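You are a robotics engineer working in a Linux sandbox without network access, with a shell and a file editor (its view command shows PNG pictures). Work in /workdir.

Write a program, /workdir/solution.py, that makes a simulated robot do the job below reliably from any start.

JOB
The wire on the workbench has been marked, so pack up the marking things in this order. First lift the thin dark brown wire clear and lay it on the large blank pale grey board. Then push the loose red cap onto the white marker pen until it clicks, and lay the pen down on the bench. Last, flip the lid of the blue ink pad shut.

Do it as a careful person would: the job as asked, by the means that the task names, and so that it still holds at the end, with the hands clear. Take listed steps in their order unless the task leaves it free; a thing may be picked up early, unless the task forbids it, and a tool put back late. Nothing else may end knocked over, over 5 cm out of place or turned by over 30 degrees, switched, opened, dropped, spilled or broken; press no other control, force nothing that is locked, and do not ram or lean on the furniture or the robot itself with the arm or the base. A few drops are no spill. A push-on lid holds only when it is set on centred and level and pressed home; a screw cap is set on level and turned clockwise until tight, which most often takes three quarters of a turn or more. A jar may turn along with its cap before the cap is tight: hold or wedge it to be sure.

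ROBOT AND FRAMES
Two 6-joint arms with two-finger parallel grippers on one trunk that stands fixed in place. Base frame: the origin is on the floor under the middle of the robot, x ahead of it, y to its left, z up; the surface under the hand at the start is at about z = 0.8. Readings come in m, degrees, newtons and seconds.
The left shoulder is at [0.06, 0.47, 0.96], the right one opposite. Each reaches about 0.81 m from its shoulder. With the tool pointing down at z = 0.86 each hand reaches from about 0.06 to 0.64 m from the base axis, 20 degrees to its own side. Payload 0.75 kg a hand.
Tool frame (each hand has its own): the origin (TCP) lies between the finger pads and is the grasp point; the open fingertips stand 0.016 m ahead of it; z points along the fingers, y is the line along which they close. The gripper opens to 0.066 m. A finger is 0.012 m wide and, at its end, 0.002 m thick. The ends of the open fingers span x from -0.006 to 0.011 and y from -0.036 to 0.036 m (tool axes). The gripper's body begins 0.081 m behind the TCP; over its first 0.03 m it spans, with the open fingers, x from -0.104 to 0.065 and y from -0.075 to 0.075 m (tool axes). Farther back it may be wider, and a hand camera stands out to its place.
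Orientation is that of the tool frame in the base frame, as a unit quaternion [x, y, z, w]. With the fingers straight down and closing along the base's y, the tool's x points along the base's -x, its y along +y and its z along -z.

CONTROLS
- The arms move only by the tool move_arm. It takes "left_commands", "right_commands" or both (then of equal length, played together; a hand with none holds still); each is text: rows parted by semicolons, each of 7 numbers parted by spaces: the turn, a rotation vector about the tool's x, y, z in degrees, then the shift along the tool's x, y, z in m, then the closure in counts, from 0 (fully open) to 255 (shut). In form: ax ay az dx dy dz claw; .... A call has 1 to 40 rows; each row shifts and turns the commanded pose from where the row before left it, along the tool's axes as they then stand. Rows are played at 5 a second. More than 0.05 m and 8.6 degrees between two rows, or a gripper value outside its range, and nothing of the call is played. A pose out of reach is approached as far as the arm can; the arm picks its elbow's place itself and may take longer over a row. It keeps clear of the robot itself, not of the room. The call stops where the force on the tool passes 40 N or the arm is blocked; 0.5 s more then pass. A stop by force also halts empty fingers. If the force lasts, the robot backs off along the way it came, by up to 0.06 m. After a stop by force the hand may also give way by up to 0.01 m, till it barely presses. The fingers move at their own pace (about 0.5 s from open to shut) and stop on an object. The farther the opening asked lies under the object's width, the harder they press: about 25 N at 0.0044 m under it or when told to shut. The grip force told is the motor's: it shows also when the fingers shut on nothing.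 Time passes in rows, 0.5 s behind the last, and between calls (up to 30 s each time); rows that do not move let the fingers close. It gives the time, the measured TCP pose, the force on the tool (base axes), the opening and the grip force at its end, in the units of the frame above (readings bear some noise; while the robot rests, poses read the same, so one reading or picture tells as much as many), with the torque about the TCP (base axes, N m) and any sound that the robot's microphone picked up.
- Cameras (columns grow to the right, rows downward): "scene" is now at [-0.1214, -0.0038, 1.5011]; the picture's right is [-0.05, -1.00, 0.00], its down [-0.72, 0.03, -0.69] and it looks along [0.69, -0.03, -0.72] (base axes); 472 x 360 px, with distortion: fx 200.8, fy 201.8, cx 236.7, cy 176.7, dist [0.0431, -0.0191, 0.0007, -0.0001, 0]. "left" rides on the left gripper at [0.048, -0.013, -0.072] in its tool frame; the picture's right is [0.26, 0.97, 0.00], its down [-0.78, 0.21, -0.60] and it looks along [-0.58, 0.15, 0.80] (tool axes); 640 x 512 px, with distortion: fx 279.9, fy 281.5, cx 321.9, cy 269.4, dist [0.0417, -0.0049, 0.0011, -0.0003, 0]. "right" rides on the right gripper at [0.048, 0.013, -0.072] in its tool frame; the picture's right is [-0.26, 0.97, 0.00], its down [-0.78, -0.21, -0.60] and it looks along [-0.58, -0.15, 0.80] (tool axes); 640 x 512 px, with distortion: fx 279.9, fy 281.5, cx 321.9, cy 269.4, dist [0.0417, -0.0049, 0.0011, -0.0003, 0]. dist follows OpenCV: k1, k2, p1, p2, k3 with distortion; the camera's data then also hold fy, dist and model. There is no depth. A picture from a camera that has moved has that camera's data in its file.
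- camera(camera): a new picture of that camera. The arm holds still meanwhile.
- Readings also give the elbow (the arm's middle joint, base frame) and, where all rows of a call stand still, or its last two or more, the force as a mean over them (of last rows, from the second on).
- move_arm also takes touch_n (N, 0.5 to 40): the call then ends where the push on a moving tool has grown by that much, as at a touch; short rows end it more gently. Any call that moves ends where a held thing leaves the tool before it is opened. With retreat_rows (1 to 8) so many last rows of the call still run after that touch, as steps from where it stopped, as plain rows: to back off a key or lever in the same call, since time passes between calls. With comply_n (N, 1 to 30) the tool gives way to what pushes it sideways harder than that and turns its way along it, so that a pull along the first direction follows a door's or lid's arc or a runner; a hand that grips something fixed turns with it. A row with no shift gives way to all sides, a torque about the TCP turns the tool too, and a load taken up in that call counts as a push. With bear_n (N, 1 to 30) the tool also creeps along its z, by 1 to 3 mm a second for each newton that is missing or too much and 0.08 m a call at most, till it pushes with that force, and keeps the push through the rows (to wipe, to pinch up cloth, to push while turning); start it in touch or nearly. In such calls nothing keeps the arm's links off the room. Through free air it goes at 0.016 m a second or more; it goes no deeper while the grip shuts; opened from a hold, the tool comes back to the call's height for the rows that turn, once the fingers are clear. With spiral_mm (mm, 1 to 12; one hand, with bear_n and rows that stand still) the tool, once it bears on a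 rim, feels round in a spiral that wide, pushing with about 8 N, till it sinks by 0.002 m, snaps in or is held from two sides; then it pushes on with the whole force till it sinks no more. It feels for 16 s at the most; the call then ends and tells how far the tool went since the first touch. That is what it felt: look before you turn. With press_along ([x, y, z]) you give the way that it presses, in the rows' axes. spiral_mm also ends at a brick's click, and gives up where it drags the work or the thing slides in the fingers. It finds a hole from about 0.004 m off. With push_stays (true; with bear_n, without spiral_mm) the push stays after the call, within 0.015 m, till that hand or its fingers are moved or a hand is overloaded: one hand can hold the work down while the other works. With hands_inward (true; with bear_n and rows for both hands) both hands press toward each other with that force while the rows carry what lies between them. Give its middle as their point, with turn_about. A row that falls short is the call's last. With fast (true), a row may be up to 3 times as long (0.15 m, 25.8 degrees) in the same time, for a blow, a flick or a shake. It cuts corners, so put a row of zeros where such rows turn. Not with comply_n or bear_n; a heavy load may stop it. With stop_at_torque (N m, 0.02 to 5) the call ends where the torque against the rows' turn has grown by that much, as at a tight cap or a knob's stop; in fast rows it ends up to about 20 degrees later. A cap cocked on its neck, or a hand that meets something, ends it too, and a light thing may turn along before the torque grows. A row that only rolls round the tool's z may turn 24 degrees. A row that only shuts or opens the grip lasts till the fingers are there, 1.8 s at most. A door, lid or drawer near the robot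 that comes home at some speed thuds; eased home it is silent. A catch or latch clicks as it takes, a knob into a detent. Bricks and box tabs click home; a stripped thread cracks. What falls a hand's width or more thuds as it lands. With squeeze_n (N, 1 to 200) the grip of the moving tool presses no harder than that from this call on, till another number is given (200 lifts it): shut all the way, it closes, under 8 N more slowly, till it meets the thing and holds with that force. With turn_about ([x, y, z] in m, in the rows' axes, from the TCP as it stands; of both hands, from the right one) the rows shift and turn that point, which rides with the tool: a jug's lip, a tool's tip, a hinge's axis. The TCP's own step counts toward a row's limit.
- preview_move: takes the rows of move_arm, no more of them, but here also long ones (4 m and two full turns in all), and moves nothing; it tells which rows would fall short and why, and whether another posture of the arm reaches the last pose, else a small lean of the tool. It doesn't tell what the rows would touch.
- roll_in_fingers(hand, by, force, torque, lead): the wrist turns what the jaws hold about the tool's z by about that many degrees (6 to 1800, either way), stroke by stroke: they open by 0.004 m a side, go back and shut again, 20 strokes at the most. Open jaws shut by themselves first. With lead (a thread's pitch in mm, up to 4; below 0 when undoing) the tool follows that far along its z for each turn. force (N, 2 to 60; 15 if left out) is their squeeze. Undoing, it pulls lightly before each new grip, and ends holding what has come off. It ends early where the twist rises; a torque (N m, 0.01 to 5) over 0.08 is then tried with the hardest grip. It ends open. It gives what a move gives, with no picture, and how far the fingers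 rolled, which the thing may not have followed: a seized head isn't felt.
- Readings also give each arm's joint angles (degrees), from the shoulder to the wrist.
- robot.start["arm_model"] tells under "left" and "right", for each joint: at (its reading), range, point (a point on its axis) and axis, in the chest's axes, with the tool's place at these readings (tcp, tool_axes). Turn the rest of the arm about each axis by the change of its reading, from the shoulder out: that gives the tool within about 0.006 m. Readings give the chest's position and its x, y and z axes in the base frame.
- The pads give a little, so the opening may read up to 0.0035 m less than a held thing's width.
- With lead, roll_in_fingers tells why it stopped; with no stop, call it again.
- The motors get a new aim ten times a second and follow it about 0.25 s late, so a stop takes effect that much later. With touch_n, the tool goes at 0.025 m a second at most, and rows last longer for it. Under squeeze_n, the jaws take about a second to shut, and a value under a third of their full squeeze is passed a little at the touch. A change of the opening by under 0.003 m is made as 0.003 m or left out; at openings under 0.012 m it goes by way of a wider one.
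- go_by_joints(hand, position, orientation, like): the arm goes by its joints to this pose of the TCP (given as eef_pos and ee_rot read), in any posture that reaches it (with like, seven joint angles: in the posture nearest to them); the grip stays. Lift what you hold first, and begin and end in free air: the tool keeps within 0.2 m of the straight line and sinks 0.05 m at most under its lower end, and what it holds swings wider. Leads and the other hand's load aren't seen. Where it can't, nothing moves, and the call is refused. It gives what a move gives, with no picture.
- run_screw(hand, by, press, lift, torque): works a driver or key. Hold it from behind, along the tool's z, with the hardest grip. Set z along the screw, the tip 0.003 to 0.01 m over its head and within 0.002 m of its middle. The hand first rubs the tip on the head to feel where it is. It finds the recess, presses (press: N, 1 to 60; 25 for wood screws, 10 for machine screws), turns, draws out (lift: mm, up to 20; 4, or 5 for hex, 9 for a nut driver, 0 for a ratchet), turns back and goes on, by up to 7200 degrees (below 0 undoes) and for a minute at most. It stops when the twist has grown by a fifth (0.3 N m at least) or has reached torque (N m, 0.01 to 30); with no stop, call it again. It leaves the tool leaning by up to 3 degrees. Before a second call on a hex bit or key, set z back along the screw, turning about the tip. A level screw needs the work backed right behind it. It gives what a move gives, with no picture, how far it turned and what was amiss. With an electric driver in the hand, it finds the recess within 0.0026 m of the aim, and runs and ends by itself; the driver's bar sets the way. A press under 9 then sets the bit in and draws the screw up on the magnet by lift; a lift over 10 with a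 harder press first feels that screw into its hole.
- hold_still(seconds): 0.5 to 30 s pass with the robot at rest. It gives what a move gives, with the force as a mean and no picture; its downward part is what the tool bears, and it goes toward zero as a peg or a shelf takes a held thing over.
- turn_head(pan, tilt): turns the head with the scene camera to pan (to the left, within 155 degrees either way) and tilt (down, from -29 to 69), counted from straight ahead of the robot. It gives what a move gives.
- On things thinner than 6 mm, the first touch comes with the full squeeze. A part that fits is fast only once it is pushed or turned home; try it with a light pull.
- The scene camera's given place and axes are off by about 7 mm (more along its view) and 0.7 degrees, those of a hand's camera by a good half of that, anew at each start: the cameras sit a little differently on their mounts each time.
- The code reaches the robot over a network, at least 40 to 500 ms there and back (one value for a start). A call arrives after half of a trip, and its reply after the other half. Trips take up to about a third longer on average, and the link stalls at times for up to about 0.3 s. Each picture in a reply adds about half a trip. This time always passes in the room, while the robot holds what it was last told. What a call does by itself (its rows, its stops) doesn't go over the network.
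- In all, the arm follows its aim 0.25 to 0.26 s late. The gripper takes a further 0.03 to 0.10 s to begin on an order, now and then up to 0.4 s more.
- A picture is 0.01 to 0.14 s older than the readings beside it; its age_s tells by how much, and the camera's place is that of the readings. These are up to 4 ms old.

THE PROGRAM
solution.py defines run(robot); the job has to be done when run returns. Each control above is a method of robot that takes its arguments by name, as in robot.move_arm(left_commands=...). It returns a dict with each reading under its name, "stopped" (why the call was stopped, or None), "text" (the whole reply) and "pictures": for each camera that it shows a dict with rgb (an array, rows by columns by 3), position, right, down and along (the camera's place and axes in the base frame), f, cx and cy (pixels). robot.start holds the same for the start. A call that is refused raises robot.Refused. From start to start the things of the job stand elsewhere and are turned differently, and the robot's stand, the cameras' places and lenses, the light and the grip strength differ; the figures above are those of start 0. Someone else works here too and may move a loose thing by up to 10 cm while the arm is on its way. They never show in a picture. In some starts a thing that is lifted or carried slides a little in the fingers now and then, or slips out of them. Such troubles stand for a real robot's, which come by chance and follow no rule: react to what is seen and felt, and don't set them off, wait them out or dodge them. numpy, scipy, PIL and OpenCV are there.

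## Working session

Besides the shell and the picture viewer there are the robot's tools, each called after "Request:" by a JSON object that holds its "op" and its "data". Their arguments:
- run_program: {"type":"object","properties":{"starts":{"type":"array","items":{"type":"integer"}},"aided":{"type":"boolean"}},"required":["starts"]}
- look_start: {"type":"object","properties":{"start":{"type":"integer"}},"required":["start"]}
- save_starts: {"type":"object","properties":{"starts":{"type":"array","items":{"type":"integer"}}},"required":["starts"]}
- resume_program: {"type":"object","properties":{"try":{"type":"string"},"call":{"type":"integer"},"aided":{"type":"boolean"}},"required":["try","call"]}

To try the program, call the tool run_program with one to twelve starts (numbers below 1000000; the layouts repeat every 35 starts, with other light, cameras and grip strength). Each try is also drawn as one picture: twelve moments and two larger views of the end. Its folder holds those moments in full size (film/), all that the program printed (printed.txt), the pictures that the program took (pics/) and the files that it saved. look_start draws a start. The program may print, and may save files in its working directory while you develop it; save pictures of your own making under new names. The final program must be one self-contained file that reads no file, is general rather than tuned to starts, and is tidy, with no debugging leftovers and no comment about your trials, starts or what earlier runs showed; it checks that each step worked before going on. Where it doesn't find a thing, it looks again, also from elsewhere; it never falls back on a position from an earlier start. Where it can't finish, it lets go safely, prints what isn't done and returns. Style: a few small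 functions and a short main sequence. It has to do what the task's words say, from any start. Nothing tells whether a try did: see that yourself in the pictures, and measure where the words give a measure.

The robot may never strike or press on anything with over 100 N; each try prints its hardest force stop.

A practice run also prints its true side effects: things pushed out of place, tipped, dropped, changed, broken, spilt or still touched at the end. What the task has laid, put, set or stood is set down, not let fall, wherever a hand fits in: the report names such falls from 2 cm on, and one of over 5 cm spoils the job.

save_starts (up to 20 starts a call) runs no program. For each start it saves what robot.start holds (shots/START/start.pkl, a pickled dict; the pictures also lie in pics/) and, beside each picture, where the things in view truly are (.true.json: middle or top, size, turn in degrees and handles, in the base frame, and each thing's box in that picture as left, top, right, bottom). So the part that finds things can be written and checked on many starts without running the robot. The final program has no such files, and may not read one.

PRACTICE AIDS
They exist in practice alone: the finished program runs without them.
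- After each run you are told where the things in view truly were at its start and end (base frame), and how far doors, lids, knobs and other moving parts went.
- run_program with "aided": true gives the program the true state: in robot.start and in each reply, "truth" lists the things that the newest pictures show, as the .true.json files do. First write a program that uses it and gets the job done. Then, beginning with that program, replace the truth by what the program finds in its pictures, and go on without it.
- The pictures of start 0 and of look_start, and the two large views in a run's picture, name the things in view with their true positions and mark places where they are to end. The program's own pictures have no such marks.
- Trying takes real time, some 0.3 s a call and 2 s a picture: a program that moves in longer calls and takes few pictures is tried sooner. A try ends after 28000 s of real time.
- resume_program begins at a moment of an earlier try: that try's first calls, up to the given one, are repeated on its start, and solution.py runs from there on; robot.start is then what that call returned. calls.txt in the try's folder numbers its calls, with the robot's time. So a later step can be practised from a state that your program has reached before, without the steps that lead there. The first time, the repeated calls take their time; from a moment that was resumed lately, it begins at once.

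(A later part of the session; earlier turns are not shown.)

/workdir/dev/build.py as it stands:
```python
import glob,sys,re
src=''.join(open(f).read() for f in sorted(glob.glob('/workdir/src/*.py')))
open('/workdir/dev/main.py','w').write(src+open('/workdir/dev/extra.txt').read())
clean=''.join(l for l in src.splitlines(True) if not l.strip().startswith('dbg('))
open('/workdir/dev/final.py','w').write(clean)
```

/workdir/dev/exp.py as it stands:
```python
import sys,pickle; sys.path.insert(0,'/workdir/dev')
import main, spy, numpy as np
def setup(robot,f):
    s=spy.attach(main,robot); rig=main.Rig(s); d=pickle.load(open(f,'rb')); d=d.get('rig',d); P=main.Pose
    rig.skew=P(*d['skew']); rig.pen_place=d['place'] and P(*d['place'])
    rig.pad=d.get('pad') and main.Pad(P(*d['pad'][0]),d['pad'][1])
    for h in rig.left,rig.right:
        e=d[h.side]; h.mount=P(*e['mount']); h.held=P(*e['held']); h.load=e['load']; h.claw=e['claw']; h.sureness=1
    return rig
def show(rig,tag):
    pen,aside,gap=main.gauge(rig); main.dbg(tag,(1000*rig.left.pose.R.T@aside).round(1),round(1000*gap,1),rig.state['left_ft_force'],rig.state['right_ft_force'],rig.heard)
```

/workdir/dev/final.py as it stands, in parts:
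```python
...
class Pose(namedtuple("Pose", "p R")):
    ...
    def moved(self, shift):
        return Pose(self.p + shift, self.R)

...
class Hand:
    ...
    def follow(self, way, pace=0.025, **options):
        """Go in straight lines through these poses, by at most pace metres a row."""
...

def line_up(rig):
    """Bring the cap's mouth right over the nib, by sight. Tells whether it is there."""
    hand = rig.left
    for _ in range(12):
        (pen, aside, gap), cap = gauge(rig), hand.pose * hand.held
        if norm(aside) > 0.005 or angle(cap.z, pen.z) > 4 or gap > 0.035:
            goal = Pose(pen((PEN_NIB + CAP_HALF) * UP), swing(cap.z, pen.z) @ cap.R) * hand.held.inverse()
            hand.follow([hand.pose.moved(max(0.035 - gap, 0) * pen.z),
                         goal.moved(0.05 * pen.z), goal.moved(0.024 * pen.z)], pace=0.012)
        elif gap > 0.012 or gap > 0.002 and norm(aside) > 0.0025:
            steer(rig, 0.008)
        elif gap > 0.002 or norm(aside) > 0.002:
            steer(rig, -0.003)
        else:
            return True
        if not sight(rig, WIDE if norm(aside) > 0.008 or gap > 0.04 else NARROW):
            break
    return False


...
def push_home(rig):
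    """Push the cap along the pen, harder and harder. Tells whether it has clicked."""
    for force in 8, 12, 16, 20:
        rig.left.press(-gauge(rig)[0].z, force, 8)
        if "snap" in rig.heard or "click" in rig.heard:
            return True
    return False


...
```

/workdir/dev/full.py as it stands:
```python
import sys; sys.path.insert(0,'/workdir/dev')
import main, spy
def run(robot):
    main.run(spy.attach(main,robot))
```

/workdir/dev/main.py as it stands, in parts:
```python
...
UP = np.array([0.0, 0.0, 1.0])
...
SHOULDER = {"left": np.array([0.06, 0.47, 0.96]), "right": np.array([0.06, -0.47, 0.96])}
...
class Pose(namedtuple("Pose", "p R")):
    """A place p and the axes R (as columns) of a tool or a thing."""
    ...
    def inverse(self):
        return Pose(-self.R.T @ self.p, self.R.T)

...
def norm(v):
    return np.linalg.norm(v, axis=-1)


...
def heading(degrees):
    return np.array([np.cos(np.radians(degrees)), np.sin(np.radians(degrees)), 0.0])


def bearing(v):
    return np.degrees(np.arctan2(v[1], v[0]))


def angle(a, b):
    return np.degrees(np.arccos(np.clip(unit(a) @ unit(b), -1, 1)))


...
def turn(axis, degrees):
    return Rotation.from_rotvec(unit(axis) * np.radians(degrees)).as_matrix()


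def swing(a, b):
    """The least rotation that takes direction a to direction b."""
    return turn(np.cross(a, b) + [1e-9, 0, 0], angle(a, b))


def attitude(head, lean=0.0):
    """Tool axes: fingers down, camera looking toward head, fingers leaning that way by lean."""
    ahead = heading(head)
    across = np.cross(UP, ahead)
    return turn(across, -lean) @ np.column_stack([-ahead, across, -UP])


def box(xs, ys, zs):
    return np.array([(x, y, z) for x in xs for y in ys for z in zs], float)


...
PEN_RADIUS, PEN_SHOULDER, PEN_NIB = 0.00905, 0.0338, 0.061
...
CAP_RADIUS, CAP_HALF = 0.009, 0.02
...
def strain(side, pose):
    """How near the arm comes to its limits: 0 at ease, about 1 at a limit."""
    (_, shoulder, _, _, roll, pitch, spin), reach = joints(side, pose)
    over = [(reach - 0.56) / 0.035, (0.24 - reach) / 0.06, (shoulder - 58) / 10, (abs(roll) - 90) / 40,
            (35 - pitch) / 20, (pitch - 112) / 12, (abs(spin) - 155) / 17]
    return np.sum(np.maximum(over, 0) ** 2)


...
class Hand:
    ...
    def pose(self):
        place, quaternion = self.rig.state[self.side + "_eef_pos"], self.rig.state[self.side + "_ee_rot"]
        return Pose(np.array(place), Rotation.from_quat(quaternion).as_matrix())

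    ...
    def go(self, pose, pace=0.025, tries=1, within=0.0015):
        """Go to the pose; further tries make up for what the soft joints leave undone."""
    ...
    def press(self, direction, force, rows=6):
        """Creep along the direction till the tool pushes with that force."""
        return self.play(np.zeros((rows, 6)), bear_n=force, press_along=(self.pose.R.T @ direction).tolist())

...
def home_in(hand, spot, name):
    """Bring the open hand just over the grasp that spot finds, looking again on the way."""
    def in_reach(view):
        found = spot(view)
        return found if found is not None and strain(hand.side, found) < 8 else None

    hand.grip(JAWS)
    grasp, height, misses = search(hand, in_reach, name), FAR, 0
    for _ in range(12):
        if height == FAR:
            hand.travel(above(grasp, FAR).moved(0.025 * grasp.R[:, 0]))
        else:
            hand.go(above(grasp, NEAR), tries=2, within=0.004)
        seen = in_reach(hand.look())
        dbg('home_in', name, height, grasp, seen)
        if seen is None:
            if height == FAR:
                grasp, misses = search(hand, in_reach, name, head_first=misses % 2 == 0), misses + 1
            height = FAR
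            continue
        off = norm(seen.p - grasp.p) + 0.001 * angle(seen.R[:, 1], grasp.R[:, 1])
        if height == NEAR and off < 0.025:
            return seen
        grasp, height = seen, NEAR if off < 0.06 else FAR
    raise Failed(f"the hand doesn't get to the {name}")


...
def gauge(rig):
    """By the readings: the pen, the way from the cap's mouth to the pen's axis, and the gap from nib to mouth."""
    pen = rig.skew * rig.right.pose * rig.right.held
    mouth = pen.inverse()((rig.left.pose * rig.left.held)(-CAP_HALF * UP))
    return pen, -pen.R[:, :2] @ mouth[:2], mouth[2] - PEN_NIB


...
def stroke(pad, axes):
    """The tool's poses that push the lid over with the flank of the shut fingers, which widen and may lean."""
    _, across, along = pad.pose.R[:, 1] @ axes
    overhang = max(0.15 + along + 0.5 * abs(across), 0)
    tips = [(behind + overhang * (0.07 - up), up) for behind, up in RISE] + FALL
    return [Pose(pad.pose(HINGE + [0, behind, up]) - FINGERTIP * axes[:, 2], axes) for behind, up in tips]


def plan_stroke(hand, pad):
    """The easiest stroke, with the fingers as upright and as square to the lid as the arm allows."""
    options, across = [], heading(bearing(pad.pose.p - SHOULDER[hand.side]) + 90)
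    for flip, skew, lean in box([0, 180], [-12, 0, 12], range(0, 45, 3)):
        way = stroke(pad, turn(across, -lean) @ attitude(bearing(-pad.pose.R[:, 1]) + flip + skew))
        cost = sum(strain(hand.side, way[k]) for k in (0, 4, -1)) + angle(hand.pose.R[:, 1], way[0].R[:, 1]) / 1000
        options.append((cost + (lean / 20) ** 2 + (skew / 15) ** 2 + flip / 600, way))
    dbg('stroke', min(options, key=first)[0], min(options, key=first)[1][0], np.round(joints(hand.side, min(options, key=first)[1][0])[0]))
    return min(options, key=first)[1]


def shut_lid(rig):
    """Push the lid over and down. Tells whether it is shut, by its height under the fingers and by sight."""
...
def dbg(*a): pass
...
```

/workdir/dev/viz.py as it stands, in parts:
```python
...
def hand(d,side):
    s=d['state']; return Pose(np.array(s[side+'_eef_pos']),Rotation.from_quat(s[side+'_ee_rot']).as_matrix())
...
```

```bash
cd /workdir; python3 - <<'EOF'
import re
p='src/h_lid.py'; s=open(p).read()
old=s[s.index('def plan_stroke'):s.index("    dbg('stroke'")]
new='''def plan_stroke(hand, pad):
    """The easiest stroke, with the fingers as upright and as square to the lid as the arm allows.

    A hand that is over the ink pad already keeps facing the same way if it can.
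    """
    options, across = [], heading(bearing(pad.pose.p - SHOULDER[hand.side]) + 90)
    is_near = norm((hand.pose.p - pad.pose.p)[:2]) < 0.15
    for flip, skew, lean in box([0, 180], [-12, 0, 12], range(0, 45, 3)):
        way = stroke(pad, turn(across, -lean) @ attitude(bearing(-pad.pose.R[:, 1]) + flip + skew))
        cost = 4 * sum(strain(hand.side, way[k]) for k in (0, 4, -1)) + (lean / 20) ** 2 + (skew / 15) ** 2
        options.append((cost + flip / 600 + is_near * (angle(hand.pose.R[:, 1], way[0].R[:, 1]) / 60) ** 2, way))
'''
open(p,'w').write(s.replace(old,new))
p='src/e_take.py'; s=open(p).read()
assert s.count('for _ in range(12):')==1 and s.count('off < 0.025:')==1
s=s.replace('for _ in range(12):','for looks in range(12):').replace('off < 0.025:','off < 0.02 + 0.005 * looks:')
open(p,'w').write(s)
EOF
python3 dev/build.py
cat > dev/jam.py <<'EOF'
import sys; sys.path.insert(0,'/workdir/dev')
from exp import *
from main import *
def info(rig,tag):
    pen,aside,gap=gauge(rig); cap=rig.left.pose*rig.left.held
    main.dbg(tag,'aside',(1000*pen.R.T@aside).round(1)[:2],'gap',round(1000*gap,1),'tilt',np.degrees(pen.R.T@cap.z).round(1)[:2],'F',(pen.R.T@rig.state['left_ft_force']).round(0),(pen.R.T@rig.state['right_ft_force']).round(0),rig.heard)
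def run(robot):
    rig=setup(robot,'/workdir/runs/049_start348/026_left_sight.pkl')
    info(rig,'start')
    for force in 8,12,16,20:
        rig.left.press(-gauge(rig)[0].z, force, 8); info(rig,force)
        if rig.heard: break
EOF
cp dev/jam.py solution.py; sed -n 100,112p runs/049_start348/calls.txt
```

```text
100 133.7 s move_arm
101 134.6 s move_arm
102 135.4 s move_arm
103 135.6 s camera
104 135.8 s camera
105 137.1 s move_arm
106 138.2 s move_arm
107 139.2 s move_arm
108 141.5 s move_arm
109 143.7 s move_arm
110 146.0 s move_arm
111 148.2 s move_arm
112 150.5 s move_arm
```

Request:
{"op": "resume_program", "data": {"try": "049_start348", "call": 107}}

```text
start 348: the program ran to its end; ended at 148 s after 4 calls; force stops 0; side effects: marker was pushed out of place; marker is still touched; marker/cap is still touched; marker/cap does not stay where it was left; marker does not stay where it was left; picture: runs/050_start348/film.png
truly, at the start (base frame, m): brown wire middle [0.524, -0.082, 0.803]; blank backing board middle [0.55, 0.233, 0.801], turned 23.0 degrees; marker pen middle [0.299, -0.23, 0.809], turned -90.0 degrees; ink pad lid middle [0.634, -0.298, 0.84], turned to 110.1 degrees (shut 0.0, open 179.0); marker cap middle [0.33, -0.1, 0.82], turned -90.0 degrees; staple gun middle [0.426, -0.516, 0.811], turned -73.0 degrees; ink pad middle [0.584, -0.275, 0.807], turned -114.0 degrees; staple gun lever middle [0.382, -0.518, 0.811], turned to -0.0 degrees (shut 0.0, open 26.0)
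truly, at the end (base frame, m): brown wire middle [0.552, 0.237, 0.806]; blank backing board middle [0.55, 0.233, 0.801], turned 23.0 degrees; marker pen middle [0.451, -0.056, 0.904], turned 102.0 degrees; ink pad lid middle [0.634, -0.298, 0.84], turned to 110.1 degrees (shut 0.0, open 179.0); marker cap middle [0.438, -0.038, 0.953], turned -24.0 degrees; ink pad middle [0.584, -0.275, 0.807], turned -114.0 degrees; staple gun middle [0.426, -0.516, 0.811], turned -73.0 degrees
truly, parts that move: ink pad lid turns from 0 (shut) to 179 (open) degrees: 110.1 at the start, 110.1 to 110.1 on the way, 110.1 at the end; staple gun lever turns from 0 (shut) to 26 (open) degrees: -0 at the start, -0 to -0 on the way, -0 at the end
```

```bash
cd /workdir; grep "\* " $(ls -d runs/* | tail -1)/log.txt | cut -c1-160
```

```text
    * start aside [1.  0.6] gap -12.4000 tilt [ 1.9 -1.9] F [-13.  -8.   8.] [ 3. -1.  1.] 
    * 8 aside [ 0.4 -1.5] gap -25.6000 tilt [ 2.2 -2.6] F [-13.  -8.  14.] [ 4.  1. -1.] 
    * 12 aside [-3.  -2.3] gap -26.3000 tilt [ 2.7 -3.8] F [-12.  -8.  22.] [ 3.  5. -9.] 
    * 16 aside [-6.6 -3.1] gap -27.2000 tilt [ 2.8 -4.8] F [-13.  -9.  28.] [  3.   5. -13.] 
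    * 20 aside [-9.4 -3.6] gap -27.8000 tilt [ 3.2 -5.6] F [-12. -10.  32.] [  3.   6. -15.] 
```

```bash
cd /workdir; cat > dev/jam.py <<'EOF'
import sys; sys.path.insert(0,'/workdir/dev')
from exp import *
from main import *
def info(rig,tag):
    pen,aside,gap=gauge(rig); cap=rig.left.pose*rig.left.held
    main.dbg(tag,'aside',(1000*pen.R.T@aside).round(1)[:2],'gap',round(1000*gap,1),'tilt',np.degrees(pen.R.T@cap.z).round(1)[:2],'F',(pen.R.T@rig.state['left_ft_force']).round(0),(pen.R.T@rig.state['right_ft_force']).round(0),rig.heard)
def in_line(rig, gap):
    pen, cap = gauge(rig)[0], rig.left.pose * rig.left.held
    return Pose(pen((PEN_NIB + gap + CAP_HALF) * UP), swing(cap.z, pen.z) @ cap.R) * rig.left.held.inverse()
def run(robot):
    rig=setup(robot,'/workdir/runs/049_start348/026_left_sight.pkl')
    info(rig,'start')
    for force in 8,12,16,20:
        rig.left.press(-gauge(rig)[0].z, force, 8); info(rig,force)
        if rig.heard: break
        rig.left.go(in_line(rig, gauge(rig)[2])); info(rig,'str')
        if rig.heard: break
EOF
cp dev/jam.py solution.py
```

```text
(no output)
```

Request:
{"op": "resume_program", "data": {"try": "049_start348", "call": 107}}

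```text
start 348: the program ran to its end; ended at 142 s after 2 calls; force stops 0; side effects: marker was pushed out of place; marker is still touched; marker/cap is still touched; picture: runs/051_start348/film.png
truly, at the start (base frame, m): brown wire middle [0.524, -0.082, 0.803]; blank backing board middle [0.55, 0.233, 0.801], turned 23.0 degrees; marker pen middle [0.299, -0.23, 0.809], turned -90.0 degrees; ink pad lid middle [0.634, -0.298, 0.84], turned to 110.1 degrees (shut 0.0, open 179.0); marker cap middle [0.33, -0.1, 0.82], turned -90.0 degrees; staple gun middle [0.426, -0.516, 0.811], turned -73.0 degrees; ink pad middle [0.584, -0.275, 0.807], turned -114.0 degrees; staple gun lever middle [0.382, -0.518, 0.811], turned to -0.0 degrees (shut 0.0, open 26.0)
truly, at the end (base frame, m): brown wire middle [0.552, 0.237, 0.806]; blank backing board middle [0.55, 0.233, 0.801], turned 23.0 degrees; marker pen middle [0.44, -0.041, 0.921], turned 102.0 degrees; ink pad lid middle [0.634, -0.298, 0.84], turned to 110.1 degrees (shut 0.0, open 179.0); marker cap middle [0.427, -0.017, 0.967], turned -24.0 degrees; ink pad middle [0.584, -0.275, 0.807], turned -114.0 degrees
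truly, parts that move: ink pad lid turns from 0 (shut) to 179 (open) degrees: 110.1 at the start, 110.1 to 110.1 on the way, 110.1 at the end; staple gun lever turns from 0 (shut) to 26 (open) degrees: -0 at the start, -0 to -0 on the way, -0 at the end
```

```bash
cd /workdir; grep "\* " $(ls -d runs/* | tail -1)/log.txt | cut -c1-160
```

```text
    * start aside [1.  0.6] gap -12.4000 tilt [ 1.9 -1.9] F [-13.  -8.   8.] [ 3. -1.  1.] 
    * 8 aside [ 0.4 -1.5] gap -25.5000 tilt [ 2.2 -2.6] F [-13.  -8.  14.] [ 4.  1. -1.] 
    * str aside [ 0.1 -1.4] gap -25.5000 tilt [ 0.5 -0.3] F [9. 5. 4.] [ 4.  2. -4.] heard: snap
```

```bash
cd /workdir; grep -n "def line_up" -A24 src/g_cap.py; python3 - <<'EOF'
p='src/g_cap.py'; s=open(p).read()
s=s.replace('''def line_up(rig):''','''def in_line(rig, gap):
    """The left tool's pose that has the cap along the pen's axis, with that gap from nib to mouth."""
    pen, cap = gauge(rig)[0], rig.left.pose * rig.left.held
    return Pose(pen((PEN_NIB + gap + CAP_HALF) * UP), swing(cap.z, pen.z) @ cap.R) * rig.left.held.inverse()


def line_up(rig):''')
old=s[s.index("            goal = Pose(pen((PEN_NIB + CAP_HALF)"):s.index("        elif gap > 0.012 or")]
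print(old)
s=s.replace(old,'''            clear = hand.pose.moved(max(0.035 - gap, 0) * pen.z)
            hand.follow([clear, in_line(rig, 0.05), in_line(rig, 0.024)], pace=0.012)
''')
s=s.replace('''    """Push the cap along the pen, harder and harder. Tells whether it has clicked."""
    for force in 8, 12, 16, 20:
''','''    """Push the cap on harder and harder, setting it straight as the arms give. Tells whether it has clicked."""
    for force in 8, 12, 16, 20:
        if force > 8:
            rig.left.go(in_line(rig, gauge(rig)[2]))
''')
open(p,'w').write(s)
EOF
python3 dev/build.py; diff dev/final.py dev/fallback_047.py; cp dev/full.py solution.py
```

```text
183:def line_up(rig):
184-    """Bring the cap's mouth right over the nib, by sight. Tells whether it is there."""
185-    hand = rig.left
186-    for _ in range(12):
187-        (pen, aside, gap), cap = gauge(rig), hand.pose * hand.held
188-        if norm(aside) > 0.005 or angle(cap.z, pen.z) > 4 or gap > 0.035:
189-            goal = Pose(pen((PEN_NIB + CAP_HALF) * UP), swing(cap.z, pen.z) @ cap.R) * hand.held.inverse()
190-            hand.follow([hand.pose.moved(max(0.035 - gap, 0) * pen.z),
191-                         goal.moved(0.05 * pen.z), goal.moved(0.024 * pen.z)], pace=0.012)
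192-        elif gap > 0.012 or gap > 0.002 and norm(aside) > 0.0025:
193-            steer(rig, 0.008)
194-        elif gap > 0.002 or norm(aside) > 0.002:
195-            steer(rig, -0.003)
196-        else:
197-            return True
198-        if not sight(rig, WIDE if norm(aside) > 0.008 or gap > 0.04 else NARROW):
199-            break
200-    return False
201-
202-
203-def slide_on(rig):
204-    """Slide the cap on from the nib. Tells whether it has passed the rim of the pen's neck."""
205-    steer(rig, -0.004)
206-    for _ in range(4):
207-        pen, aside, gap = gauge(rig)
            goal = Pose(pen((PEN_NIB + CAP_HALF) * UP), swing(cap.z, pen.z) @ cap.R) * hand.held.inverse()
            hand.follow([hand.pose.moved(max(0.035 - gap, 0) * pen.z),
                         goal.moved(0.05 * pen.z), goal.moved(0.024 * pen.z)], pace=0.012)

863c863
<     for looks in range(12):
---
>     for _ in range(12):
875c875
<         if height == NEAR and off < 0.02 + 0.005 * looks:
---
>         if height == NEAR and off < 0.025:
1185,1190d1184
< def in_line(rig, gap):
<     """The left tool's pose that has the cap along the pen's axis, with that gap from nib to mouth."""
<     pen, cap = gauge(rig)[0], rig.left.pose * rig.left.held
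<     return Pose(pen((PEN_NIB + gap + CAP_HALF) * UP), swing(cap.z, pen.z) @ cap.R) * rig.left.held.inverse()
< 
< 
1197,1198c1191,1193
<             clear = hand.pose.moved(max(0.035 - gap, 0) * pen.z)
<             hand.follow([clear, in_line(rig, 0.05), in_line(rig, 0.024)], pace=0.012)
---
>             goal = Pose(pen((PEN_NIB + CAP_HALF) * UP), swing(cap.z, pen.z) @ cap.R) * hand.held.inverse()
>             hand.follow([hand.pose.moved(max(0.035 - gap, 0) * pen.z),
>                          goal.moved(0.05 * pen.z), goal.moved(0.024 * pen.z)], pace=0.012)
1222c1217
<     """Push the cap on harder and harder, setting it straight as the arms give. Tells whether it has clicked."""
---
>     """Push the cap along the pen, harder and harder. Tells whether it has clicked."""
1224,1225d1218
<         if force > 8:
<             rig.left.go(in_line(rig, gauge(rig)[2]))
1339,1342c1332
<     """The easiest stroke, with the fingers as upright and as square to the lid as the arm allows.
< 
<     A hand that is over the ink pad already keeps facing the same way if it can.
<     """
---
>     """The easiest stroke, with the fingers as upright and as square to the lid as the arm allows."""
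1344d1333
<     is_near = norm((hand.pose.p - pad.pose.p)[:2]) < 0.15
1347,1348c1336,1337
<         cost = 4 * sum(strain(hand.side, way[k]) for k in (0, 4, -1)) + (lean / 20) ** 2 + (skew / 15) ** 2
<         options.append((cost + flip / 600 + is_near * (angle(hand.pose.R[:, 1], way[0].R[:, 1]) / 60) ** 2, way))
---
>         cost = sum(strain(hand.side, way[k]) for k in (0, 4, -1)) + angle(hand.pose.R[:, 1], way[0].R[:, 1]) / 1000
>         options.append((cost + (lean / 20) ** 2 + (skew / 15) ** 2 + flip / 600, way))
```

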